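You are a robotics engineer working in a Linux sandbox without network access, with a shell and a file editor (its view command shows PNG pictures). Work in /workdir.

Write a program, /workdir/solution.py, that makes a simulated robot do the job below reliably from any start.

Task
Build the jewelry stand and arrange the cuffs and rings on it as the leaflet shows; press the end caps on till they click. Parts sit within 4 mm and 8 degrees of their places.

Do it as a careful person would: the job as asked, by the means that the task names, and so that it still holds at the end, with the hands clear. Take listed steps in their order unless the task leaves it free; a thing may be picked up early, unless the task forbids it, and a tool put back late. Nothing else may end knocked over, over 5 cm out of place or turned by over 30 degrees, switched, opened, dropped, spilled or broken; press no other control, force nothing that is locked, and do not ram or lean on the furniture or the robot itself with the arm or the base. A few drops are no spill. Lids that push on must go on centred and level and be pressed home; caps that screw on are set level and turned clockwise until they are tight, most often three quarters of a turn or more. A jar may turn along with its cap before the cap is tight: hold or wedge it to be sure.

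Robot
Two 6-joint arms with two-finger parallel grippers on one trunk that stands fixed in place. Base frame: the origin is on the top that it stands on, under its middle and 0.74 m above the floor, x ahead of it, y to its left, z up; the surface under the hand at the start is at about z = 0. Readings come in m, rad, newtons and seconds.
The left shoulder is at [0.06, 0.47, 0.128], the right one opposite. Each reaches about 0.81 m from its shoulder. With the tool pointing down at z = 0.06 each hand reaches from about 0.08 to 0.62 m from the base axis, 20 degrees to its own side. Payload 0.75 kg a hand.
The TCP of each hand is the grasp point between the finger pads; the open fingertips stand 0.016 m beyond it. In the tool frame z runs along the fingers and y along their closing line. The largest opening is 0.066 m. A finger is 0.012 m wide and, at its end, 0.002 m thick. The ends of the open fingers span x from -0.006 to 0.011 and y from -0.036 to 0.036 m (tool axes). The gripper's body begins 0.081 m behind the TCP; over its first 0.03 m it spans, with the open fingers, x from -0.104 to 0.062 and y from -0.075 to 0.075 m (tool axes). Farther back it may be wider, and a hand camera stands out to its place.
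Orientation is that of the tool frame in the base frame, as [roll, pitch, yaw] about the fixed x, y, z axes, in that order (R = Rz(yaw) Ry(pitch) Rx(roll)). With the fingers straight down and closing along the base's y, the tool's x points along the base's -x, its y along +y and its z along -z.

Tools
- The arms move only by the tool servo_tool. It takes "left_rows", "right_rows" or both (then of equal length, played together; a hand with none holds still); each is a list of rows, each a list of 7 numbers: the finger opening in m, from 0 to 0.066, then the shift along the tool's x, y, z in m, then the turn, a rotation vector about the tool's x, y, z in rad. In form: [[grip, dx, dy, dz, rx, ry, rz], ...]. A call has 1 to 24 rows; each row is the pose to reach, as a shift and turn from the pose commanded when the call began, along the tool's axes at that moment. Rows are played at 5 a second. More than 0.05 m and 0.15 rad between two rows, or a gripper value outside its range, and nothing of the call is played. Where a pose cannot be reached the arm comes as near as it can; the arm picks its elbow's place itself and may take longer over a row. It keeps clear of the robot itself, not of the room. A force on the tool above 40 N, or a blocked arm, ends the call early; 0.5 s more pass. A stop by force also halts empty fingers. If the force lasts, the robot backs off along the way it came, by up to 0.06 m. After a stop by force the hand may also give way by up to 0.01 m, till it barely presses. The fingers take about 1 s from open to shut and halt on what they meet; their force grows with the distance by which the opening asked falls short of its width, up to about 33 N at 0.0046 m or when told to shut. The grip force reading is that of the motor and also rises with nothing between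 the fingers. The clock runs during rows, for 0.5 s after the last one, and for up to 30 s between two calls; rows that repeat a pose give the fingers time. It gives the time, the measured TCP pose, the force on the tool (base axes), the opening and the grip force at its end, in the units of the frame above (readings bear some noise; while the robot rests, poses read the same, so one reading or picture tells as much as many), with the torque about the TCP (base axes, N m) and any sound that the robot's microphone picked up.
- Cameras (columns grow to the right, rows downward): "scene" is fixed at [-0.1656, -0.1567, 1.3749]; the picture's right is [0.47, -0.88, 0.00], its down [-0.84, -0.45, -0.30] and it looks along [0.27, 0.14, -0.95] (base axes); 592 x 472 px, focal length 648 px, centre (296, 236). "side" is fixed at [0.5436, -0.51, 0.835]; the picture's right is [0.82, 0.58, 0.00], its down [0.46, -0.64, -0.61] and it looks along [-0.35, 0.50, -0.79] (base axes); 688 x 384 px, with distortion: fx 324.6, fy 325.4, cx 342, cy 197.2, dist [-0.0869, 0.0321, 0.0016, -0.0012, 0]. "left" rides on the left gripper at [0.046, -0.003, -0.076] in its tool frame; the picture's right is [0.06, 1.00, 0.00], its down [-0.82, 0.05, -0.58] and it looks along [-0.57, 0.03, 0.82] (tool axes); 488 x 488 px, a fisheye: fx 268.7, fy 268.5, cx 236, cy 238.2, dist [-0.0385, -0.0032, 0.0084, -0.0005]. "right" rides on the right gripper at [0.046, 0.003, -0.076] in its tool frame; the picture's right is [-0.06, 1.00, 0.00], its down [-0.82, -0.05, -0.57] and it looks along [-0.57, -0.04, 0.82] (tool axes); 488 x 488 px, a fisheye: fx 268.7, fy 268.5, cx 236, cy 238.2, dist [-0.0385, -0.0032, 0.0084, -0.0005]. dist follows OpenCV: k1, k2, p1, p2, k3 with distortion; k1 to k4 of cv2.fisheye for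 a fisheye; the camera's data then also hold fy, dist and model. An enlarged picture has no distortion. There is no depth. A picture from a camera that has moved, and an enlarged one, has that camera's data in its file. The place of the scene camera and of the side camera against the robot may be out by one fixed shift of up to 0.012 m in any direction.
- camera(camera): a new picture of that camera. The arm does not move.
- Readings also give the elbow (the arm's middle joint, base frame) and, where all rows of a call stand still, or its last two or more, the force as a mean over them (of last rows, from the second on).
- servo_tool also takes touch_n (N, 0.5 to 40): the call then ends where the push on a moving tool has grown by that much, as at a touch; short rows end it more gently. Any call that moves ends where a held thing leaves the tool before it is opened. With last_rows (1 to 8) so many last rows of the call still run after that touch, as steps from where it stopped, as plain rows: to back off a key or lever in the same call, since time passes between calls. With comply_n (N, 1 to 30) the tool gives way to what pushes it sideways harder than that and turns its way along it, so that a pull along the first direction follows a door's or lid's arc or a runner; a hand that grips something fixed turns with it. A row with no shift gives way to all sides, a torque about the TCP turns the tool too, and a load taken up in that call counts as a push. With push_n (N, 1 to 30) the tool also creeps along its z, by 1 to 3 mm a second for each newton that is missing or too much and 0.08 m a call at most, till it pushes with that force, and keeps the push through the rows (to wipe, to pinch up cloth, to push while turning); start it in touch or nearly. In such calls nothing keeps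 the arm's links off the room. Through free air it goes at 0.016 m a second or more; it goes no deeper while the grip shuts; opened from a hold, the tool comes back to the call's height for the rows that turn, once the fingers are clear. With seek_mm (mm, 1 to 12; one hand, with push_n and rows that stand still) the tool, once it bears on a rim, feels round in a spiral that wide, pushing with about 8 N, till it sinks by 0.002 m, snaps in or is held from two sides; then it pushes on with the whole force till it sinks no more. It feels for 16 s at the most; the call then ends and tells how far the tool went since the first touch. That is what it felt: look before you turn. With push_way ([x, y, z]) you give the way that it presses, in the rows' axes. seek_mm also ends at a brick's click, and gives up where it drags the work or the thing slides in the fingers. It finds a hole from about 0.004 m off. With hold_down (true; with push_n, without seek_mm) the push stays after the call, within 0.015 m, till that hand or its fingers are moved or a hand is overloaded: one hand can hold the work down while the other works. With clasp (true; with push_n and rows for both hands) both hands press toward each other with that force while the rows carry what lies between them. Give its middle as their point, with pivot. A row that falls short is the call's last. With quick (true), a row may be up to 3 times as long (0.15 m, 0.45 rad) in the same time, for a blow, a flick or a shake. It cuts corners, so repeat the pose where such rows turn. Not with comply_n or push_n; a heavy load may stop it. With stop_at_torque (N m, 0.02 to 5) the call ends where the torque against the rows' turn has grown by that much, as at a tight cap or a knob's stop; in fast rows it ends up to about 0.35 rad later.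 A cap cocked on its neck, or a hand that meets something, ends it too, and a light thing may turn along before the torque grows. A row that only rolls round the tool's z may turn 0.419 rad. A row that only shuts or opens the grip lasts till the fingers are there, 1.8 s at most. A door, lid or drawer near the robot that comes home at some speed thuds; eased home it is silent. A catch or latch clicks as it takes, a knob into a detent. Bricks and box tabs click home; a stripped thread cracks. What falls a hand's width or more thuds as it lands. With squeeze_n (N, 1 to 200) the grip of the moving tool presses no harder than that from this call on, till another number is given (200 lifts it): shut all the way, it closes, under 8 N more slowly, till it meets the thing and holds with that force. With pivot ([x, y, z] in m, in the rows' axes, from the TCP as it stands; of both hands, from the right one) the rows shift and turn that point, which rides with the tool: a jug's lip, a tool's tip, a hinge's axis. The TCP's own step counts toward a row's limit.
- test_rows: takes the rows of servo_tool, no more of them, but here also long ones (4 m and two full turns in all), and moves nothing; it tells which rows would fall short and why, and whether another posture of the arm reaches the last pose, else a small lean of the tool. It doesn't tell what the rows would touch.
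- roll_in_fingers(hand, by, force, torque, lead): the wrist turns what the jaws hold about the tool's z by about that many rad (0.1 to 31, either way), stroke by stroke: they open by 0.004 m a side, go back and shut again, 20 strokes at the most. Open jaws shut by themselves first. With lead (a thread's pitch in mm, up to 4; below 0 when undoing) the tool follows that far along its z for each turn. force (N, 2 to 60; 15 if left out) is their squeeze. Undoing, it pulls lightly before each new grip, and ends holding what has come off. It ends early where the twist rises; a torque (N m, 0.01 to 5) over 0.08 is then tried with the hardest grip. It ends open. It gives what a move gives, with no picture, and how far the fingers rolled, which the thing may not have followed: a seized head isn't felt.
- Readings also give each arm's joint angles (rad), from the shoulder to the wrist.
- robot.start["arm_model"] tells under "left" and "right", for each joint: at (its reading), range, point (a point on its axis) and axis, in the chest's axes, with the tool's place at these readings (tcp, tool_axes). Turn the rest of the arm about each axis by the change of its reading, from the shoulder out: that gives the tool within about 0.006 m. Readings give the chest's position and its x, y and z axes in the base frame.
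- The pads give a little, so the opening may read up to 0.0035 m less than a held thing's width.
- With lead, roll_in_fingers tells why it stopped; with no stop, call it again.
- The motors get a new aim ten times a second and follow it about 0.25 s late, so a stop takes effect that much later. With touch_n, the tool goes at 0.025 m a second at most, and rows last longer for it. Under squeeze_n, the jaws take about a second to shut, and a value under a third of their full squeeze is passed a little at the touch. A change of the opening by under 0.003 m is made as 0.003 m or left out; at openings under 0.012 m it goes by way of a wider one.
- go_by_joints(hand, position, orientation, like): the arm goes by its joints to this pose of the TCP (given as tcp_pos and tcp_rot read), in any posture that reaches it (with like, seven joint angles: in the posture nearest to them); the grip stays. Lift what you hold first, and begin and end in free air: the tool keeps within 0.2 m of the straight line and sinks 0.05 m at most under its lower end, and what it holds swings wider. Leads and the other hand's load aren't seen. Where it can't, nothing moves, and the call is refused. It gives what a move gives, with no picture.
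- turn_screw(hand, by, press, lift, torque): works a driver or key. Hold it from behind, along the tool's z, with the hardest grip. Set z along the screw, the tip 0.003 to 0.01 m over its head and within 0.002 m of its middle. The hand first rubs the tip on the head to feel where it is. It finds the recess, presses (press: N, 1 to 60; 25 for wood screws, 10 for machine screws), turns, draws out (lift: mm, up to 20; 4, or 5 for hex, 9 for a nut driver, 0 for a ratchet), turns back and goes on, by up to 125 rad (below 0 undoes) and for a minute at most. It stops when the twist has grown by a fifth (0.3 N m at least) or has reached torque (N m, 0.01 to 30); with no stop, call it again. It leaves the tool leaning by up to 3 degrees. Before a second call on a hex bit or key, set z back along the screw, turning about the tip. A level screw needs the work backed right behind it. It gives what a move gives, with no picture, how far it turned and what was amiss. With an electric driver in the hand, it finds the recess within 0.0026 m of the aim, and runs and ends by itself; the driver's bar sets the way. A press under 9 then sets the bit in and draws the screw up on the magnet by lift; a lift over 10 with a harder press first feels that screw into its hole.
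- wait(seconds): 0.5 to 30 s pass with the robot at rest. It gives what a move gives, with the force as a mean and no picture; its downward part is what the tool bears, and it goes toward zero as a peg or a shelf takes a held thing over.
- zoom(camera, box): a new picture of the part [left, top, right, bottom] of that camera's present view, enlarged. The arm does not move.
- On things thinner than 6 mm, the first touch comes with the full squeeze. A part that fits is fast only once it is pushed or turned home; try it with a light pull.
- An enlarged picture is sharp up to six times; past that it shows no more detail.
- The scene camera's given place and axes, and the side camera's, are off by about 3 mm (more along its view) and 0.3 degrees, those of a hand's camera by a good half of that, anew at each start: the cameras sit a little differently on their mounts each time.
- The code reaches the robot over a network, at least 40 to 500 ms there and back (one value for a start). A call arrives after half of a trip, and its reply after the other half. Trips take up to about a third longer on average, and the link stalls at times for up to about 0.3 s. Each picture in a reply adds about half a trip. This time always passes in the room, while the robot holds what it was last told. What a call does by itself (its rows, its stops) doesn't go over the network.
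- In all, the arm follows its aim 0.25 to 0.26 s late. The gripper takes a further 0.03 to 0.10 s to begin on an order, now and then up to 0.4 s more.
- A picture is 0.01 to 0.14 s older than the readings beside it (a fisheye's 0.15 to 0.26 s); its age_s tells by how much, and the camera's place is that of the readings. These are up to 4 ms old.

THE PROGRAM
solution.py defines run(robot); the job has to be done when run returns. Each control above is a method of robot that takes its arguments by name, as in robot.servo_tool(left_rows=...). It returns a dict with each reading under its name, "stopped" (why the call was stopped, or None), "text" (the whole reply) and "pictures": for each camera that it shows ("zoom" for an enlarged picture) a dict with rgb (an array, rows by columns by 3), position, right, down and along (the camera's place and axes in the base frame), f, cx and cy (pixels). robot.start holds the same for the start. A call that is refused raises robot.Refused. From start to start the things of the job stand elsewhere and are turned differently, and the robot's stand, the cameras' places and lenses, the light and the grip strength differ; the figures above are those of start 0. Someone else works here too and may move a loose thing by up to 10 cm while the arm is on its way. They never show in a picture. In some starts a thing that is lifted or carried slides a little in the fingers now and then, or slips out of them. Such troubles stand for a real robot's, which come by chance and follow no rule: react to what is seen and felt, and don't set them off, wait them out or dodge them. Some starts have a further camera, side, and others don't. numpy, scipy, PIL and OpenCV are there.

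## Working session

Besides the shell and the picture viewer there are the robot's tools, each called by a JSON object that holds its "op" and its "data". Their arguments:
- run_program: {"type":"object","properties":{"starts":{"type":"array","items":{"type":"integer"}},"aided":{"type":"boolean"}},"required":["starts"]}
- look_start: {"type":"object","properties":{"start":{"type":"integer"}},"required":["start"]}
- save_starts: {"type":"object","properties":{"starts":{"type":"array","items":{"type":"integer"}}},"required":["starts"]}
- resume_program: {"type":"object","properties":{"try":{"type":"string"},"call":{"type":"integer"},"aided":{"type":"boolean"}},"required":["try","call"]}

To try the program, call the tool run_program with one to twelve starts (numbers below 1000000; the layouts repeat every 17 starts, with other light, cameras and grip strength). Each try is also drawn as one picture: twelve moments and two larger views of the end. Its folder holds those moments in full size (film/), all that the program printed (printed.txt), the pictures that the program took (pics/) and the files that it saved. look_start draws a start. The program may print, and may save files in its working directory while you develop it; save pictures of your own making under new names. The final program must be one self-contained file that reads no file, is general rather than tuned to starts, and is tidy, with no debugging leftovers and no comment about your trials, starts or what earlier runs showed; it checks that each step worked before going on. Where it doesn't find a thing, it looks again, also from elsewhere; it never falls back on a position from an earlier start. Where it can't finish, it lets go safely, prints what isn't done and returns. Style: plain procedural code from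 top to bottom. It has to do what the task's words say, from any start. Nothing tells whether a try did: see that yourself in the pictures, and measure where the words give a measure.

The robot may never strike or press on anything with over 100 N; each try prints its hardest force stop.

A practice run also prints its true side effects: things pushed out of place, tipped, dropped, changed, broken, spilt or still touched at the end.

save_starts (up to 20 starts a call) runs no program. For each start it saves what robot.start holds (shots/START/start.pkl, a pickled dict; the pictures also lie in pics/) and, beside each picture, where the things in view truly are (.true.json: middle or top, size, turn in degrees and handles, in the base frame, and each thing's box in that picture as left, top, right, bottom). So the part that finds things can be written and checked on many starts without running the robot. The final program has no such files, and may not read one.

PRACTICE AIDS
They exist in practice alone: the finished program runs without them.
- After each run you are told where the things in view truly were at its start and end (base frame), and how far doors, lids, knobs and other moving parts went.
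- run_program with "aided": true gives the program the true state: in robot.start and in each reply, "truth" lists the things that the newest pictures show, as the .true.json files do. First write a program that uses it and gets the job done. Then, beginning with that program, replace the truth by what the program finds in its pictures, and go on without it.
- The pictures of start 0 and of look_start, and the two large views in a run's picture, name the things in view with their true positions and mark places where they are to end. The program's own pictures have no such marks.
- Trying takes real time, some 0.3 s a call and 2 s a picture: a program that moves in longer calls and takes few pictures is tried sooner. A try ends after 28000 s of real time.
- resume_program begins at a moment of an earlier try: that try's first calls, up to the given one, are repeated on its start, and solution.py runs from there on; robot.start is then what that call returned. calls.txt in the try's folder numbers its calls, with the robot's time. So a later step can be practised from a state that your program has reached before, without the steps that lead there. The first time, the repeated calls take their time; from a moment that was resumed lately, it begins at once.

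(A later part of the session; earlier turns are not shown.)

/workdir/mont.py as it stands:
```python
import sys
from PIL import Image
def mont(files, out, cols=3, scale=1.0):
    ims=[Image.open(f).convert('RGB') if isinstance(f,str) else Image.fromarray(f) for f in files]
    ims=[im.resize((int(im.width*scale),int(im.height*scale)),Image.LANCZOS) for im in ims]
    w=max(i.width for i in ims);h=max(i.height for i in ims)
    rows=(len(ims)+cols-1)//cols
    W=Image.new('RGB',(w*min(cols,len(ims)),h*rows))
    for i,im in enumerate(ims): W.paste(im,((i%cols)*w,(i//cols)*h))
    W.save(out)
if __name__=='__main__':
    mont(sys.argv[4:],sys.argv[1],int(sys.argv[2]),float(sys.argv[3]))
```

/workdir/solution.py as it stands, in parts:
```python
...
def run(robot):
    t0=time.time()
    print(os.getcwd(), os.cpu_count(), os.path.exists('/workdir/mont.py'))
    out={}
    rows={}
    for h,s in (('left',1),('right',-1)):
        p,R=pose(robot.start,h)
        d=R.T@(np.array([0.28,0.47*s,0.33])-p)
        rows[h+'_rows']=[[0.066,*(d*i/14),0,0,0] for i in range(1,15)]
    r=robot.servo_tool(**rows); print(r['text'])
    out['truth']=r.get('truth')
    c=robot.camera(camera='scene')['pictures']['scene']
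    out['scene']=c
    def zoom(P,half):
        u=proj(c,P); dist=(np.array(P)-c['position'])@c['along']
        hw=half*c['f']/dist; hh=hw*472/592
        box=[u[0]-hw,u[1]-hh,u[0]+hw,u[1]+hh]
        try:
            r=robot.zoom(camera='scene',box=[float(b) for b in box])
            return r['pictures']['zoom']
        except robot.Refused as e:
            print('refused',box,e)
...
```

{"op": "run_program", "data": {"starts": [0,1,2,3,4,5,6,7,8], "aided": true}}

```text
start 0: the program ran to its end; ended at 17 s after 26 calls; force stops 0; side effects: none; picture: runs/003_start0/film.png
truly, at the start (base frame, m): walnut upright middle [0.299, 0.368, 0.064], turned 59.0 degrees; walnut upright middle [0.433, 0.373, 0.064], turned 38.0 degrees; velvet bar middle [0.36, 0.305, 0.025], turned -90.0 degrees; gold cuff middle [0.356, -0.174, 0.033], turned -170.0 degrees; silver cuff middle [0.269, 0.055, 0.033], turned -164.0 degrees; black cuff middle [0.315, -0.197, 0.033], turned 0.0 degrees; teal cuff middle [0.17, -0.197, 0.028], turned 108.0 degrees; ring cone middle [0.45, -0.12, 0.047], turned -90.0 degrees; ring cone middle [0.45, -0.175, 0.047], turned -90.0 degrees; gold ring middle [0.335, -0.289, 0.014], turned -168.0 degrees; red ring middle [0.446, -0.309, 0.014], turned -136.0 degrees; silver ring middle [0.152, 0.01, 0.005], turned 13.0 degrees; green ring middle [0.173, -0.25, 0.005], turned -41.0 degrees; pink earring dish middle [0.251, 0.257, 0.022], turned -106.0 degrees; brass end cap middle [0.163, 0.239, 0.012], turned 133.0 degrees; brass end cap middle [0.216, 0.347, 0.016], turned 165.0 degrees
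truly, at the end (base frame, m): walnut upright middle [0.299, 0.368, 0.064], turned 59.0 degrees; walnut upright middle [0.433, 0.373, 0.064], turned 38.0 degrees; velvet bar middle [0.36, 0.305, 0.025], turned -90.0 degrees; gold cuff middle [0.356, -0.174, 0.033], turned -170.0 degrees; silver cuff middle [0.269, 0.055, 0.033], turned -164.0 degrees; black cuff middle [0.315, -0.197, 0.033], turned 0.0 degrees; teal cuff middle [0.17, -0.197, 0.028], turned 108.0 degrees; ring cone middle [0.45, -0.12, 0.047], turned -90.0 degrees; ring cone middle [0.45, -0.175, 0.047], turned -90.0 degrees; gold ring middle [0.335, -0.289, 0.014], turned -168.0 degrees; red ring middle [0.446, -0.309, 0.014], turned -136.0 degrees; silver ring middle [0.152, 0.01, 0.005], turned 13.0 degrees; green ring middle [0.173, -0.25, 0.005], turned -41.0 degrees; pink earring dish middle [0.251, 0.257, 0.022], turned -106.0 degrees; brass end cap middle [0.163, 0.239, 0.012], turned 133.0 degrees; brass end cap middle [0.216, 0.347, 0.016], turned 165.0 degrees
/workdir/runs/003_start0 2 True
clock: 3.5
left_tcp_pos: [0.2782, 0.47, 0.3239]
left_tcp_rot: [-3.138, -0.026, 3.138]
left_contact_force: [-0.1, 1.1, -1.3]
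left_wrist_torque: [-0.07, -0.05, 0.07]
left_opening: 0.0659
left_grip_force: 0.1
left_joint angles: [-0.003, -0.396, 0.0, 1.641, 0.003, 1.923, -0.007]
left_elbow: [-0.0011, 0.47, 0.4281]
right_tcp_pos: [0.2796, -0.4706, 0.3258]
right_tcp_rot: [-3.141, -0.032, -3.136]
right_contact_force: [0.4, 0.1, -1.9]
right_wrist_torque: [0.04, 0.01, -0.06]
right_opening: 0.0659
right_grip_force: 0.0
right_joint angles: [-0.002, -0.387, 0.0, 1.628, 0.0, 1.932, -0.009]
right_elbow: [0.0021, -0.4701, 0.4279]
left joints allow a turn about the tool's z of: [2.967, -2.967]
right joints allow a turn about the tool's z of: [2.967, -2.967]
chest position: [-0.0001, -0.0001, 0.1281]
chest axes: [[1.0, 0.0, 0.0], [0.0, 1.0, 0.0], [0.0, 0.0, 1.0]]
real 22.675466060638428

start 1: the program ran to its end; ended at 9 s after 26 calls; force stops 0; side effects: none; picture: runs/003_start1/film.png
truly, at the start (base frame, m): walnut upright middle [0.349, 0.213, 0.064], turned -122.0 degrees; walnut upright middle [0.28, 0.272, 0.027], turned 10.0 degrees; velvet bar middle [0.346, 0.354, 0.025], turned 159.0 degrees; gold cuff middle [0.318, -0.344, 0.033], turned 30.0 degrees; silver cuff middle [0.177, -0.214, 0.033], turned 162.0 degrees; black cuff middle [0.135, -0.065, 0.028], turned -109.0 degrees; teal cuff middle [0.134, -0.003, 0.028], turned 106.0 degrees; ring cone middle [0.4, -0.17, 0.047], turned -90.0 degrees; ring cone middle [0.4, -0.225, 0.047], turned -90.0 degrees; gold ring middle [0.02, -0.205, 0.005], turned -98.0 degrees; red ring middle [0.248, -0.162, 0.014], turned 28.0 degrees; silver ring middle [0.082, 0.099, 0.005], turned 54.0 degrees; green ring middle [0.17, -0.368, 0.014], turned -62.0 degrees; pink earring dish middle [0.103, -0.154, 0.013],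 turned 128.0 degrees; brass end cap middle [0.146, 0.262, 0.016], turned 21.0 degrees; brass end cap middle [0.174, 0.333, 0.016], turned 68.0 degrees
truly, at the end (base frame, m): walnut upright middle [0.349, 0.213, 0.064], turned -122.0 degrees; walnut upright middle [0.28, 0.272, 0.027], turned 10.0 degrees; velvet bar middle [0.346, 0.354, 0.025], turned 159.0 degrees; gold cuff middle [0.318, -0.344, 0.033], turned 30.0 degrees; silver cuff middle [0.177, -0.214, 0.033], turned 162.0 degrees; black cuff middle [0.135, -0.065, 0.028], turned -109.0 degrees; teal cuff middle [0.134, -0.003, 0.028], turned 106.0 degrees; ring cone middle [0.4, -0.17, 0.047], turned -90.0 degrees; ring cone middle [0.4, -0.225, 0.047], turned -90.0 degrees; gold ring middle [0.02, -0.205, 0.005], turned -98.0 degrees; red ring middle [0.248, -0.162, 0.014], turned 28.0 degrees; silver ring middle [0.082, 0.099, 0.005], turned 54.0 degrees; green ring middle [0.17, -0.368, 0.014], turned -62.0 degrees; pink earring dish middle [0.103, -0.154, 0.013], turned 128.0 degrees; brass end cap middle [0.146, 0.262, 0.016], turned 21.0 degrees; brass end cap middle [0.174, 0.333, 0.016], turned 68.0 degrees
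/workdir/runs/003_start1 2 True
clock: 3.4
left_tcp_pos: [0.2813, 0.4705, 0.3259]
left_tcp_rot: [-3.142, -0.023, 3.138]
left_contact_force: [-0.9, -0.4, -0.2]
left_wrist_torque: [0.02, -0.03, 0.04]
left_opening: 0.066
left_grip_force: 0.1
left_joint angles: [-0.002, -0.386, 0.0, 1.627, 0.0, 1.923, -0.007]
left_elbow: [0.002, 0.4699, 0.4279]
right_tcp_pos: [0.279, -0.4706, 0.3248]
right_tcp_rot: [-3.14, -0.026, -3.138]
right_contact_force: [0.4, -1.3, -0.8]
right_wrist_torque: [0.03, -0.05, -0.03]
right_opening: 0.066
right_grip_force: 0.2
right_joint angles: [-0.002, -0.393, 0.0, 1.635, -0.002, 1.925, -0.005]
right_elbow: [0.0001, -0.47, 0.428]
left joints allow a turn about the tool's z of: [2.967, -2.967]
right joints allow a turn about the tool's z of: [2.967, -2.967]
chest position: [-0.0002, -0.0, 0.128]
chest axes: [[1.0, 0.0, 0.0], [0.0, 1.0, 0.0], [0.0, 0.0, 1.0]]
real 19.89591932296753

start 2: the program ran to its end; ended at 20 s after 26 calls; force stops 0; side effects: none; picture: runs/003_start2/film.png
truly, at the start (base frame, m): walnut upright middle [0.275, 0.137, 0.064], turned -175.0 degrees; walnut upright middle [0.13, 0.296, 0.018], turned 81.0 degrees; velvet bar middle [0.385, 0.366, 0.025], turned 155.0 degrees; gold cuff middle [0.309, -0.203, 0.033], turned -24.0 degrees; silver cuff middle [0.156, 0.04, 0.024], turned -154.0 degrees; black cuff middle [0.461, -0.285, 0.033], turned -171.0 degrees; teal cuff middle [0.204, -0.237, 0.033], turned -178.0 degrees; ring cone middle [0.45, -0.17, 0.047], turned -90.0 degrees; ring cone middle [0.45, -0.225, 0.047], turned -90.0 degrees; gold ring middle [0.175, -0.395, 0.005], turned 69.0 degrees; red ring middle [0.099, -0.194, 0.005], turned -3.0 degrees; silver ring middle [0.172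, -0.072, 0.005], turned 14.0 degrees; green ring middle [0.417, -0.222, 0.014], turned -85.0 degrees; pink earring dish middle [0.254, -0.081, 0.022], turned 86.0 degrees; brass end cap middle [0.375, 0.16, 0.016], turned 3.0 degrees; brass end cap middle [0.254, 0.335, 0.016], turned -17.0 degrees
truly, at the end (base frame, m): walnut upright middle [0.275, 0.137, 0.064], turned -175.0 degrees; walnut upright middle [0.13, 0.296, 0.018], turned 81.0 degrees; velvet bar middle [0.385, 0.366, 0.025], turned 155.0 degrees; gold cuff middle [0.309, -0.203, 0.033], turned -24.0 degrees; silver cuff middle [0.156, 0.04, 0.024], turned -154.0 degrees; black cuff middle [0.461, -0.285, 0.033], turned -171.0 degrees; teal cuff middle [0.204, -0.237, 0.033], turned -178.0 degrees; ring cone middle [0.45, -0.17, 0.047], turned -90.0 degrees; ring cone middle [0.45, -0.225, 0.047], turned -90.0 degrees; gold ring middle [0.175, -0.395, 0.005], turned 69.0 degrees; red ring middle [0.099, -0.194, 0.005], turned -3.0 degrees; silver ring middle [0.172, -0.072, 0.005], turned 14.0 degrees; green ring middle [0.417, -0.222, 0.014], turned -85.0 degrees; pink earring dish middle [0.254, -0.081, 0.022], turned 86.0 degrees; brass end cap middle [0.375, 0.16, 0.016], turned 3.0 degrees; brass end cap middle [0.254, 0.335, 0.016], turned -17.0 degrees
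/workdir/runs/003_start2 2 True
clock: 3.6
left_tcp_pos: [0.28, 0.4711, 0.3211]
left_tcp_rot: [-3.136, -0.026, 3.137]
left_contact_force: [0.4, 0.2, -2.0]
left_wrist_torque: [-0.01, 0.0, 0.02]
left_opening: 0.066
left_grip_force: 0.1
left_joint angles: [-0.009, -0.393, 0.0, 1.649, 0.005, 1.913, -0.012]
left_elbow: [-0.0001, 0.469, 0.4279]
right_tcp_pos: [0.2817, -0.4689, 0.329]
right_tcp_rot: [3.14, -0.014, -3.137]
right_contact_force: [2.1, 0.5, 2.5]
right_wrist_torque: [0.0, 0.02, -0.03]
right_opening: 0.066
right_grip_force: 0.0
right_joint angles: [0.003, -0.387, 0.0, 1.616, 0.002, 1.927, -0.002]
right_elbow: [0.0021, -0.4701, 0.428]
left joints allow a turn about the tool's z of: [2.967, -2.967]
right joints allow a turn about the tool's z of: [2.967, -2.967]
chest position: [0.0, 0.0, 0.1281]
chest axes: [[1.0, 0.0, 0.0], [0.0, 1.0, 0.0], [0.0, 0.0, 1.0]]
refused [np.float64(73.17811481494262), np.float64(319.3346648329224), np.float64(280.4328730502747), np.float64(484.57832342595736)] 484.57832342595736 is not a number from 0 to 472
refused [np.float64(-2.940200397267404), np.float64(237.67645484803626), np.float64(198.63825430806952), np.float64(398.3944119779671)] -2.940200397267404 is not a number from 0 to 592
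real 24.87503957748413

start 3: the program ran to its end; ended at 18 s after 26 calls; force stops 0; side effects: none; picture: runs/003_start3/film.png
truly, at the start (base frame, m): walnut upright middle [0.442, 0.389, 0.064], turned -38.0 degrees; walnut upright middle [0.112, 0.279, 0.008], turned 19.0 degrees; velvet bar middle [0.36, 0.305, 0.025], turned -90.0 degrees; gold cuff middle [0.221, -0.003, 0.033], turned -130.0 degrees; silver cuff middle [0.415, -0.216, 0.033], turned -2.0 degrees; black cuff middle [0.277, -0.117, 0.033], turned -26.0 degrees; teal cuff middle [0.29, -0.263, 0.033], turned -90.0 degrees; ring cone middle [0.45, -0.12, 0.047], turned -90.0 degrees; ring cone middle [0.45, -0.175, 0.047], turned -90.0 degrees; gold ring middle [0.287, -0.344, 0.005], turned 177.0 degrees; red ring middle [0.292, -0.191, 0.014], turned 134.0 degrees; silver ring middle [0.188, -0.138, 0.014], turned 138.0 degrees; green ring middle [0.211, -0.296, 0.014], turned -177.0 degrees; pink earring dish middle [0.174, 0.17, 0.019], turned 153.0 degrees; brass end cap middle [0.209, 0.067, 0.016], turned 47.0 degrees; brass end cap middle [0.235, 0.323, 0.016], turned 81.0 degrees
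truly, at the end (base frame, m): walnut upright middle [0.442, 0.389, 0.064], turned -38.0 degrees; walnut upright middle [0.112, 0.279, 0.008], turned 19.0 degrees; velvet bar middle [0.36, 0.305, 0.025], turned -90.0 degrees; gold cuff middle [0.221, -0.003, 0.033], turned -130.0 degrees; silver cuff middle [0.415, -0.216, 0.033], turned -2.0 degrees; black cuff middle [0.277, -0.117, 0.033], turned -26.0 degrees; teal cuff middle [0.29, -0.263, 0.033], turned -90.0 degrees; ring cone middle [0.45, -0.12, 0.047], turned -90.0 degrees; ring cone middle [0.45, -0.175, 0.047], turned -90.0 degrees; gold ring middle [0.287, -0.344, 0.005], turned 177.0 degrees; red ring middle [0.292, -0.191, 0.014], turned 134.0 degrees; silver ring middle [0.188, -0.138, 0.014], turned 138.0 degrees; green ring middle [0.211, -0.296, 0.014], turned -177.0 degrees; pink earring dish middle [0.174, 0.17, 0.019], turned 153.0 degrees; brass end cap middle [0.209, 0.067, 0.016], turned 47.0 degrees; brass end cap middle [0.235, 0.323, 0.016], turned 81.0 degrees
/workdir/runs/003_start3 2 True
clock: 3.5
left_tcp_pos: [0.2785, 0.4703, 0.3226]
left_tcp_rot: [3.141, -0.028, 3.14]
left_contact_force: [-0.8, 0.9, -1.8]
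left_wrist_torque: [0.01, -0.05, 0.06]
left_opening: 0.0661
left_grip_force: 0.0
left_joint angles: [0.0, -0.396, 0.0, 1.646, 0.0, 1.92, -0.003]
left_elbow: [-0.0012, 0.4701, 0.4279]
right_tcp_pos: [0.2792, -0.471, 0.3238]
right_tcp_rot: [-3.14, -0.032, -3.138]
right_contact_force: [0.0, 0.1, -2.4]
right_wrist_torque: [-0.04, -0.02, -0.05]
right_opening: 0.0661
right_grip_force: 0.1
right_joint angles: [-0.003, -0.389, 0.0, 1.637, -0.002, 1.925, -0.009]
right_elbow: [0.001, -0.4701, 0.428]
left joints allow a turn about the tool's z of: [2.967, -2.967]
right joints allow a turn about the tool's z of: [2.967, -2.967]
chest position: [0.0001, 0.0001, 0.128]
chest axes: [[1.0, 0.0, 0.0], [0.0, 1.0, 0.0], [0.0, 0.0, 1.0]]
real 22.67559790611267

start 4: the program ran to its end; ended at 9 s after 26 calls; force stops 0; side effects: none; picture: runs/003_start4/film.png
truly, at the start (base frame, m): walnut upright middle [0.352, 0.314, 0.064], turned -180.0 degrees; walnut upright middle [0.139, 0.313, 0.064], turned 119.0 degrees; velvet bar middle [0.233, 0.357, 0.025], turned 97.0 degrees; gold cuff middle [0.159, -0.194, 0.033], turned 13.0 degrees; silver cuff middle [0.163, -0.091, 0.033], turned -54.0 degrees; black cuff middle [0.383, -0.373, 0.033], turned 117.0 degrees; teal cuff middle [0.11, 0.024, 0.024], turned -22.0 degrees; ring cone middle [0.4, -0.17, 0.047], turned -90.0 degrees; ring cone middle [0.4, -0.225, 0.047], turned -90.0 degrees; gold ring middle [0.35, -0.165, 0.014], turned -117.0 degrees; red ring middle [0.121, -0.278, 0.005], turned 72.0 degrees; silver ring middle [0.2, -0.375, 0.014], turned 150.0 degrees; green ring middle [0.399, -0.278, 0.014], turned 88.0 degrees; pink earring dish middle [0.173, 0.112, 0.022], turned 119.0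 degrees; brass end cap middle [0.095, -0.049, 0.007], turned 58.0 degrees; brass end cap middle [0.162, 0.229, 0.016], turned 143.0 degrees
truly, at the end (base frame, m): walnut upright middle [0.352, 0.314, 0.064], turned -180.0 degrees; walnut upright middle [0.139, 0.313, 0.064], turned 119.0 degrees; velvet bar middle [0.233, 0.357, 0.025], turned 97.0 degrees; gold cuff middle [0.159, -0.194, 0.033], turned 13.0 degrees; silver cuff middle [0.163, -0.091, 0.033], turned -54.0 degrees; black cuff middle [0.383, -0.373, 0.033], turned 117.0 degrees; teal cuff middle [0.11, 0.024, 0.024], turned -22.0 degrees; ring cone middle [0.4, -0.17, 0.047], turned -90.0 degrees; ring cone middle [0.4, -0.225, 0.047], turned -90.0 degrees; gold ring middle [0.35, -0.165, 0.014], turned -117.0 degrees; red ring middle [0.121, -0.278, 0.005], turned 72.0 degrees; silver ring middle [0.2, -0.375, 0.014], turned 150.0 degrees; green ring middle [0.399, -0.278, 0.014], turned 88.0 degrees; pink earring dish middle [0.173, 0.112, 0.022], turned 119.0 degrees; brass end cap middle [0.095, -0.049, 0.007], turned 58.0 degrees; brass end cap middle [0.162, 0.229, 0.016], turned 143.0 degrees
/workdir/runs/003_start4 2 True
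clock: 3.4
left_tcp_pos: [0.2808, 0.4691, 0.3244]
left_tcp_rot: [-3.14, -0.017, 3.138]
left_contact_force: [0.8, 0.5, 1.6]
left_wrist_torque: [-0.04, -0.01, 0.05]
left_opening: 0.0661
left_grip_force: 0.1
left_joint angles: [0.002, -0.393, 0.0, 1.639, 0.002, 1.915, -0.002]
left_elbow: [-0.0001, 0.4699, 0.4281]
right_tcp_pos: [0.278, -0.4718, 0.3235]
right_tcp_rot: [-3.14, -0.023, -3.138]
right_contact_force: [-0.5, 0.6, -1.1]
right_wrist_torque: [0.0, -0.03, -0.03]
right_opening: 0.0661
right_grip_force: 0.1
right_joint angles: [-0.007, -0.4, 0.0, 1.646, -0.002, 1.92, -0.012]
right_elbow: [-0.002, -0.47, 0.4281]
left joints allow a turn about the tool's z of: [2.967, -2.967]
right joints allow a turn about the tool's z of: [2.967, -2.967]
chest position: [0.0, 0.0001, 0.128]
chest axes: [[1.0, 0.0, 0.0], [0.0, 1.0, 0.0], [0.0, 0.0, 1.0]]
refused [np.float64(388.6358847271926), np.float64(187.44453225014587), np.float64(632.7446261682871), np.float64(382.07177204777537)] 632.7446261682871 is not a number from 0 to 592
refused [np.float64(364.11415992827756), np.float64(66.52908688270098), np.float64(593.6089765500975), np.float64(249.50468391901683)] 593.6089765500975 is not a number from 0 to 592
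real 14.126215696334839

start 5: the program ran to its end; ended at 7 s after 26 calls; force stops 0; side effects: none; picture: runs/003_start5/film.png
truly, at the start (base frame, m): walnut upright middle [0.122, 0.046, 0.008], turned -13.0 degrees; walnut upright middle [0.293, 0.215, 0.064], turned -56.0 degrees; velvet bar middle [0.252, 0.278, 0.025], turned -7.0 degrees; gold cuff middle [0.227, 0.037, 0.033], turned -9.0 degrees; silver cuff middle [0.222, -0.339, 0.028], turned -131.0 degrees; black cuff middle [0.459, -0.228, 0.033], turned 118.0 degrees; teal cuff middle [0.338, -0.309, 0.033], turned -66.0 degrees; ring cone middle [0.45, -0.12, 0.047], turned -90.0 degrees; ring cone middle [0.45, -0.175, 0.047], turned -90.0 degrees; gold ring middle [0.189, -0.259, 0.014], turned 12.0 degrees; red ring middle [0.3, -0.192, 0.014], turned 62.0 degrees; silver ring middle [0.134, 0.005, 0.005], turned -175.0 degrees; green ring middle [0.395, -0.158, 0.014], turned 162.0 degrees; pink earring dish middle [0.201, -0.182, 0.022], turned 24.0 degrees; brass end cap middle [0.214, -0.041, 0.016], turned -69.0 degrees; brass end cap middle [0.199, 0.367, 0.016], turned 51.0 degrees
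truly, at the end (base frame, m): walnut upright middle [0.122, 0.046, 0.008], turned -13.0 degrees; walnut upright middle [0.293, 0.215, 0.064], turned -56.0 degrees; velvet bar middle [0.252, 0.278, 0.025], turned -7.0 degrees; gold cuff middle [0.227, 0.037, 0.033], turned -9.0 degrees; silver cuff middle [0.222, -0.339, 0.028], turned -131.0 degrees; black cuff middle [0.459, -0.228, 0.033], turned 118.0 degrees; teal cuff middle [0.338, -0.309, 0.033], turned -66.0 degrees; ring cone middle [0.45, -0.12, 0.047], turned -90.0 degrees; ring cone middle [0.45, -0.175, 0.047], turned -90.0 degrees; gold ring middle [0.189, -0.259, 0.014], turned 12.0 degrees; red ring middle [0.3, -0.192, 0.014], turned 62.0 degrees; silver ring middle [0.134, 0.005, 0.005], turned -175.0 degrees; green ring middle [0.395, -0.158, 0.014], turned 162.0 degrees; pink earring dish middle [0.201, -0.182, 0.022], turned 24.0 degrees; brass end cap middle [0.214, -0.041, 0.016], turned -69.0 degrees; brass end cap middle [0.199, 0.367, 0.016], turned 51.0 degrees
/workdir/runs/003_start5 2 True
clock: 3.4
left_tcp_pos: [0.2793, 0.4705, 0.3234]
left_tcp_rot: [3.141, -0.028, 3.136]
left_contact_force: [-1.0, 0.7, -2.4]
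left_wrist_torque: [-0.02, 0.0, 0.01]
left_opening: 0.066
left_grip_force: 0.1
left_joint angles: [-0.002, -0.393, 0.0, 1.641, 0.0, 1.922, -0.009]
left_elbow: [-0.0, 0.47, 0.4281]
right_tcp_pos: [0.2798, -0.4702, 0.3238]
right_tcp_rot: [3.138, -0.024, -3.134]
right_contact_force: [-0.2, 0.4, -2.2]
right_wrist_torque: [0.02, -0.04, -0.02]
right_opening: 0.066
right_grip_force: 0.0
right_joint angles: [-0.003, -0.393, 0.0, 1.639, 0.003, 1.92, -0.01]
right_elbow: [-0.0, -0.4701, 0.428]
left joints allow a turn about the tool's z of: [2.967, -2.967]
right joints allow a turn about the tool's z of: [2.967, -2.967]
chest position: [0.0001, -0.0001, 0.128]
chest axes: [[1.0, 0.0, 0.0], [0.0, 1.0, 0.0], [0.0, 0.0, 1.0]]
refused [np.float64(373.5474824467394), np.float64(220.66225672414555), np.float64(630.423584564126), np.float64(425.4688786826024)] 630.423584564126 is not a number from 0 to 592
refused [np.float64(-32.81732702817277), np.float64(234.2905292282241), np.float64(226.41199844428365), np.float64(440.97336980761503)] -32.81732702817277 is not a number from 0 to 592
refused [np.float64(362.208995753695), np.float64(97.21601060628059), np.float64(597.803404616547), np.float64(285.05479605098697)] 597.803404616547 is not a number from 0 to 592
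refused [np.float64(-10.301810026864004), np.float64(108.66932346228023), np.float64(227.2705529602042), np.float64(298.0851263844022)] -10.301810026864004 is not a number from 0 to 592
real 15.852263927459717

start 6: the program ran to its end; ended at 11 s after 26 calls; force stops 0; side effects: none; picture: runs/003_start6/film.png
truly, at the start (base frame, m): walnut upright middle [0.427, 0.283, 0.064], turned -153.0 degrees; walnut upright middle [0.327, 0.177, 0.064], turned -33.0 degrees; velvet bar middle [0.249, 0.298, 0.025], turned -175.0 degrees; gold cuff middle [0.149, -0.094, 0.024], turned -1.0 degrees; silver cuff middle [0.235, -0.365, 0.033], turned -17.0 degrees; black cuff middle [0.166, -0.328, 0.024], turned -174.0 degrees; teal cuff middle [0.165, -0.197, 0.024], turned -176.0 degrees; ring cone middle [0.45, -0.22, 0.047], turned -90.0 degrees; ring cone middle [0.45, -0.275, 0.047], turned -90.0 degrees; gold ring middle [0.213, 0.033, 0.014], turned 100.0 degrees; red ring middle [0.365, -0.304, 0.014], turned 108.0 degrees; silver ring middle [0.33, -0.405, 0.014], turned -25.0 degrees; green ring middle [0.347, -0.212, 0.014], turned -59.0 degrees; pink earring dish middle [0.191, 0.126, 0.022], turned 96.0 degrees; brass end cap middle [0.27, 0.122, 0.016], turned 104.0 degrees; brass end cap middle [0.195, 0.19, 0.016], turned 116.0 degrees
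truly, at the end (base frame, m): walnut upright middle [0.427, 0.283, 0.064], turned -153.0 degrees; walnut upright middle [0.327, 0.177, 0.064], turned -33.0 degrees; velvet bar middle [0.249, 0.298, 0.025], turned -175.0 degrees; gold cuff middle [0.149, -0.094, 0.024], turned -1.0 degrees; silver cuff middle [0.235, -0.365, 0.033], turned -17.0 degrees; black cuff middle [0.166, -0.328, 0.024], turned -174.0 degrees; teal cuff middle [0.165, -0.197, 0.024], turned -176.0 degrees; ring cone middle [0.45, -0.22, 0.047], turned -90.0 degrees; ring cone middle [0.45, -0.275, 0.047], turned -90.0 degrees; gold ring middle [0.213, 0.033, 0.014], turned 100.0 degrees; red ring middle [0.365, -0.304, 0.014], turned 108.0 degrees; silver ring middle [0.33, -0.405, 0.014], turned -25.0 degrees; green ring middle [0.347, -0.212, 0.014], turned -59.0 degrees; pink earring dish middle [0.191, 0.126, 0.022], turned 96.0 degrees; brass end cap middle [0.27, 0.122, 0.016], turned 104.0 degrees; brass end cap middle [0.195, 0.19, 0.016], turned 116.0 degrees
/workdir/runs/003_start6 2 True
clock: 3.5
left_tcp_pos: [0.2802, 0.4694, 0.323]
left_tcp_rot: [-3.14, -0.031, 3.138]
left_contact_force: [0.5, -0.1, -1.8]
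left_wrist_torque: [-0.03, -0.06, 0.05]
left_opening: 0.066
left_grip_force: 0.1
left_joint angles: [0.002, -0.387, 0.0, 1.637, 0.002, 1.923, -0.002]
left_elbow: [0.0021, 0.47, 0.428]
right_tcp_pos: [0.279, -0.4705, 0.3238]
right_tcp_rot: [3.138, -0.032, -3.136]
right_contact_force: [0.0, 0.9, -1.9]
right_wrist_torque: [0.02, -0.03, -0.02]
right_opening: 0.066
right_grip_force: 0.1
right_joint angles: [-0.005, -0.391, 0.0, 1.639, 0.003, 1.925, -0.009]
right_elbow: [0.0009, -0.4701, 0.4278]
left joints allow a turn about the tool's z of: [2.967, -2.967]
right joints allow a turn about the tool's z of: [2.967, -2.967]
chest position: [0.0001, 0.0, 0.1281]
chest axes: [[1.0, 0.0, 0.0], [0.0, 1.0, 0.0], [0.0, 0.0, 1.0]]
refused [np.float64(206.15560078554324), np.float64(-5.8026151490253), np.float64(381.8792499839353), np.float64(134.30137542807114)] -5.8026151490253 is not a number from 0 to 472
refused [np.float64(397.0599249515516), np.float64(121.24843999496261), np.float64(630.0643441934386), np.float64(307.0222337148455)] 630.0643441934386 is not a number from 0 to 592
refused [np.float64(63.43216881324999), np.float64(303.06024745554595), np.float64(313.43127711149066), np.float64(502.38386082846756)] 502.38386082846756 is not a number from 0 to 472
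real 21.666565418243408

start 7: the program ran to its end; ended at 18 s after 26 calls; force stops 0; side effects: none; picture: runs/003_start7/film.png
truly, at the start (base frame, m): walnut upright middle [0.276, 0.365, 0.064], turned 10.0 degrees; walnut upright middle [0.303, 0.233, 0.064], turned 35.0 degrees; velvet bar middle [0.192, 0.306, 0.025], turned 2.0 degrees; gold cuff middle [0.407, -0.285, 0.033], turned -151.0 degrees; silver cuff middle [0.239, -0.118, 0.033], turned 10.0 degrees; black cuff middle [0.314, -0.257, 0.033], turned -144.0 degrees; teal cuff middle [0.213, 0.07, 0.033], turned -171.0 degrees; ring cone middle [0.45, -0.12, 0.047], turned -90.0 degrees; ring cone middle [0.45, -0.175, 0.047], turned -90.0 degrees; gold ring middle [0.328, -0.343, 0.005], turned 117.0 degrees; red ring middle [0.172, -0.126, 0.005], turned -9.0 degrees; silver ring middle [0.473, -0.288, 0.014], turned 60.0 degrees; green ring middle [0.229, -0.337, 0.01], turned 149.0 degrees; pink earring dish middle [0.216, -0.043, 0.022], turned 28.0 degrees; brass end cap middle [0.163, 0.178, 0.012], turned 61.0 degrees; brass end cap middle [0.238, 0.367, 0.016], turned 10.0 degrees
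truly, at the end (base frame, m): walnut upright middle [0.276, 0.365, 0.064], turned 10.0 degrees; walnut upright middle [0.303, 0.233, 0.064], turned 35.0 degrees; velvet bar middle [0.192, 0.306, 0.025], turned 2.0 degrees; gold cuff middle [0.407, -0.285, 0.033], turned -151.0 degrees; silver cuff middle [0.239, -0.118, 0.033], turned 10.0 degrees; black cuff middle [0.314, -0.257, 0.033], turned -144.0 degrees; teal cuff middle [0.213, 0.07, 0.033], turned -171.0 degrees; ring cone middle [0.45, -0.12, 0.047], turned -90.0 degrees; ring cone middle [0.45, -0.175, 0.047], turned -90.0 degrees; gold ring middle [0.328, -0.343, 0.005], turned 117.0 degrees; red ring middle [0.172, -0.126, 0.005], turned -9.0 degrees; silver ring middle [0.473, -0.288, 0.014], turned 60.0 degrees; green ring middle [0.229, -0.337, 0.01], turned 149.0 degrees; pink earring dish middle [0.216, -0.043, 0.022], turned 28.0 degrees; brass end cap middle [0.163, 0.178, 0.012], turned 61.0 degrees; brass end cap middle [0.238, 0.367, 0.016], turned 10.0 degrees
/workdir/runs/003_start7 2 True
clock: 3.6
left_tcp_pos: [0.2805, 0.4708, 0.3246]
left_tcp_rot: [-3.138, -0.026, 3.136]
left_contact_force: [-0.1, -0.5, -2.6]
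left_wrist_torque: [-0.04, -0.04, 0.02]
left_opening: 0.0659
left_grip_force: 0.2
left_joint angles: [-0.007, -0.387, 0.0, 1.632, 0.003, 1.925, -0.01]
left_elbow: [0.0021, 0.4699, 0.428]
right_tcp_pos: [0.2799, -0.4705, 0.3268]
right_tcp_rot: [3.141, -0.018, -3.14]
right_contact_force: [1.1, 0.5, 0.3]
right_wrist_torque: [0.04, -0.05, -0.01]
right_opening: 0.0659
right_grip_force: 0.0
right_joint angles: [-0.003, -0.393, 0.0, 1.628, 0.0, 1.925, -0.007]
right_elbow: [0.0001, -0.47, 0.4281]
left joints allow a turn about the tool's z of: [2.967, -2.967]
right joints allow a turn about the tool's z of: [2.967, -2.967]
chest position: [0.0, -0.0, 0.1282]
chest axes: [[1.0, 0.0, 0.0], [0.0, 1.0, 0.0], [0.0, 0.0, 1.0]]
real 24.88483953475952

start 8: the program ran to its end; ended at 6 s after 26 calls; force stops 0; side effects: none; picture: runs/003_start8/film.png
truly, at the start (base frame, m): walnut upright middle [0.105, 0.146, 0.008], turned 10.0 degrees; walnut upright middle [0.243, 0.083, 0.064], turned 108.0 degrees; velvet bar middle [0.36, 0.205, 0.025], turned -90.0 degrees; gold cuff middle [0.469, -0.393, 0.033], turned -165.0 degrees; silver cuff middle [0.308, -0.357, 0.033], turned 171.0 degrees; black cuff middle [0.288, -0.432, 0.028], turned 64.0 degrees; teal cuff middle [0.223, -0.246, 0.033], turned 144.0 degrees; ring cone middle [0.45, -0.22, 0.047], turned -90.0 degrees; ring cone middle [0.45, -0.275, 0.047], turned -90.0 degrees; gold ring middle [0.288, -0.196, 0.014], turned 69.0 degrees; red ring middle [0.212, -0.359, 0.014], turned 45.0 degrees; silver ring middle [0.232, -0.105, 0.014], turned -31.0 degrees; green ring middle [0.245, -0.179, 0.014], turned -47.0 degrees; pink earring dish middle [0.179, -0.041, 0.021], turned -168.0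 degrees; brass end cap middle [0.311, 0.119, 0.016], turned 152.0 degrees; brass end cap middle [0.211, 0.27, 0.016], turned 101.0 degrees
truly, at the end (base frame, m): walnut upright middle [0.105, 0.146, 0.008], turned 10.0 degrees; walnut upright middle [0.243, 0.083, 0.064], turned 108.0 degrees; velvet bar middle [0.36, 0.205, 0.025], turned -90.0 degrees; gold cuff middle [0.469, -0.393, 0.033], turned -165.0 degrees; silver cuff middle [0.308, -0.357, 0.033], turned 171.0 degrees; black cuff middle [0.288, -0.432, 0.028], turned 64.0 degrees; teal cuff middle [0.223, -0.246, 0.033], turned 144.0 degrees; ring cone middle [0.45, -0.22, 0.047], turned -90.0 degrees; ring cone middle [0.45, -0.275, 0.047], turned -90.0 degrees; gold ring middle [0.288, -0.196, 0.014], turned 69.0 degrees; red ring middle [0.212, -0.359, 0.014], turned 45.0 degrees; silver ring middle [0.232, -0.105, 0.014], turned -31.0 degrees; green ring middle [0.245, -0.179, 0.014], turned -47.0 degrees; pink earring dish middle [0.179, -0.041, 0.021], turned -168.0 degrees; brass end cap middle [0.311, 0.119, 0.016], turned 152.0 degrees; brass end cap middle [0.211, 0.27, 0.016], turned 101.0 degrees
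/workdir/runs/003_start8 2 True
clock: 3.4
left_tcp_pos: [0.2784, 0.4726, 0.3226]
left_tcp_rot: [-3.14, -0.033, 3.137]
left_contact_force: [1.0, -0.2, -1.6]
left_wrist_torque: [-0.02, -0.05, 0.0]
left_opening: 0.066
left_grip_force: 0.1
left_joint angles: [-0.012, -0.393, 0.0, 1.644, 0.002, 1.923, -0.019]
left_elbow: [0.0001, 0.4691, 0.4281]
right_tcp_pos: [0.2796, -0.4695, 0.326]
right_tcp_rot: [-3.14, -0.031, -3.138]
right_contact_force: [-0.5, 0.0, -1.0]
right_wrist_torque: [0.02, -0.03, 0.0]
right_opening: 0.066
right_grip_force: 0.1
right_joint angles: [0.005, -0.386, 0.0, 1.627, -0.003, 1.932, 0.0]
right_elbow: [0.002, -0.47, 0.4281]
left joints allow a turn about the tool's z of: [2.967, -2.967]
right joints allow a turn about the tool's z of: [2.967, -2.967]
chest position: [-0.0001, 0.0001, 0.128]
chest axes: [[1.0, 0.0, 0.0], [0.0, 1.0, 0.0], [0.0, 0.0, 1.0]]
refused [np.float64(288.8304578988715), np.float64(288.43452651262265), np.float64(559.2213062330869), np.float64(504.016419103416)] 504.016419103416 is not a number from 0 to 472
refused [np.float64(-90.78977725547469), np.float64(182.89986971567112), np.float64(161.20206423145447), np.float64(383.81228387416866)] -90.78977725547469 is not a number from 0 to 592
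refused [np.float64(-23.36229570085473), np.float64(70.07275809008712), np.float64(208.9613347356981), np.float64(255.30376073544682)] -23.36229570085473 is not a number from 0 to 592
real 14.233402729034424
```

```bash
cd /workdir; ls runs; df -h . | tail -1
```

```text
002_start0
003_start0
003_start1
003_start2
003_start3
003_start4
003_start5
003_start6
003_start7
003_start8
/dev/vda        252G  1.7G   80G   3% /
```

```bash
cd /workdir; python3 - <<'EOF'
s=open('solution.py').read()
s=s.replace("        box=[u[0]-hw","        u[0]=np.clip(u[0],hw+.01,592-hw-.01); u[1]=np.clip(u[1],hh+.01,472-hh-.01)\n        box=[u[0]-hw")
s=s.replace("; print(r['text'])","").replace("    print(os.getcwd(), os.cpu_count(), os.path.exists('/workdir/mont.py'))\n","")
open('solution.py','w').write(s)
EOF
```

```text
(no output)
```

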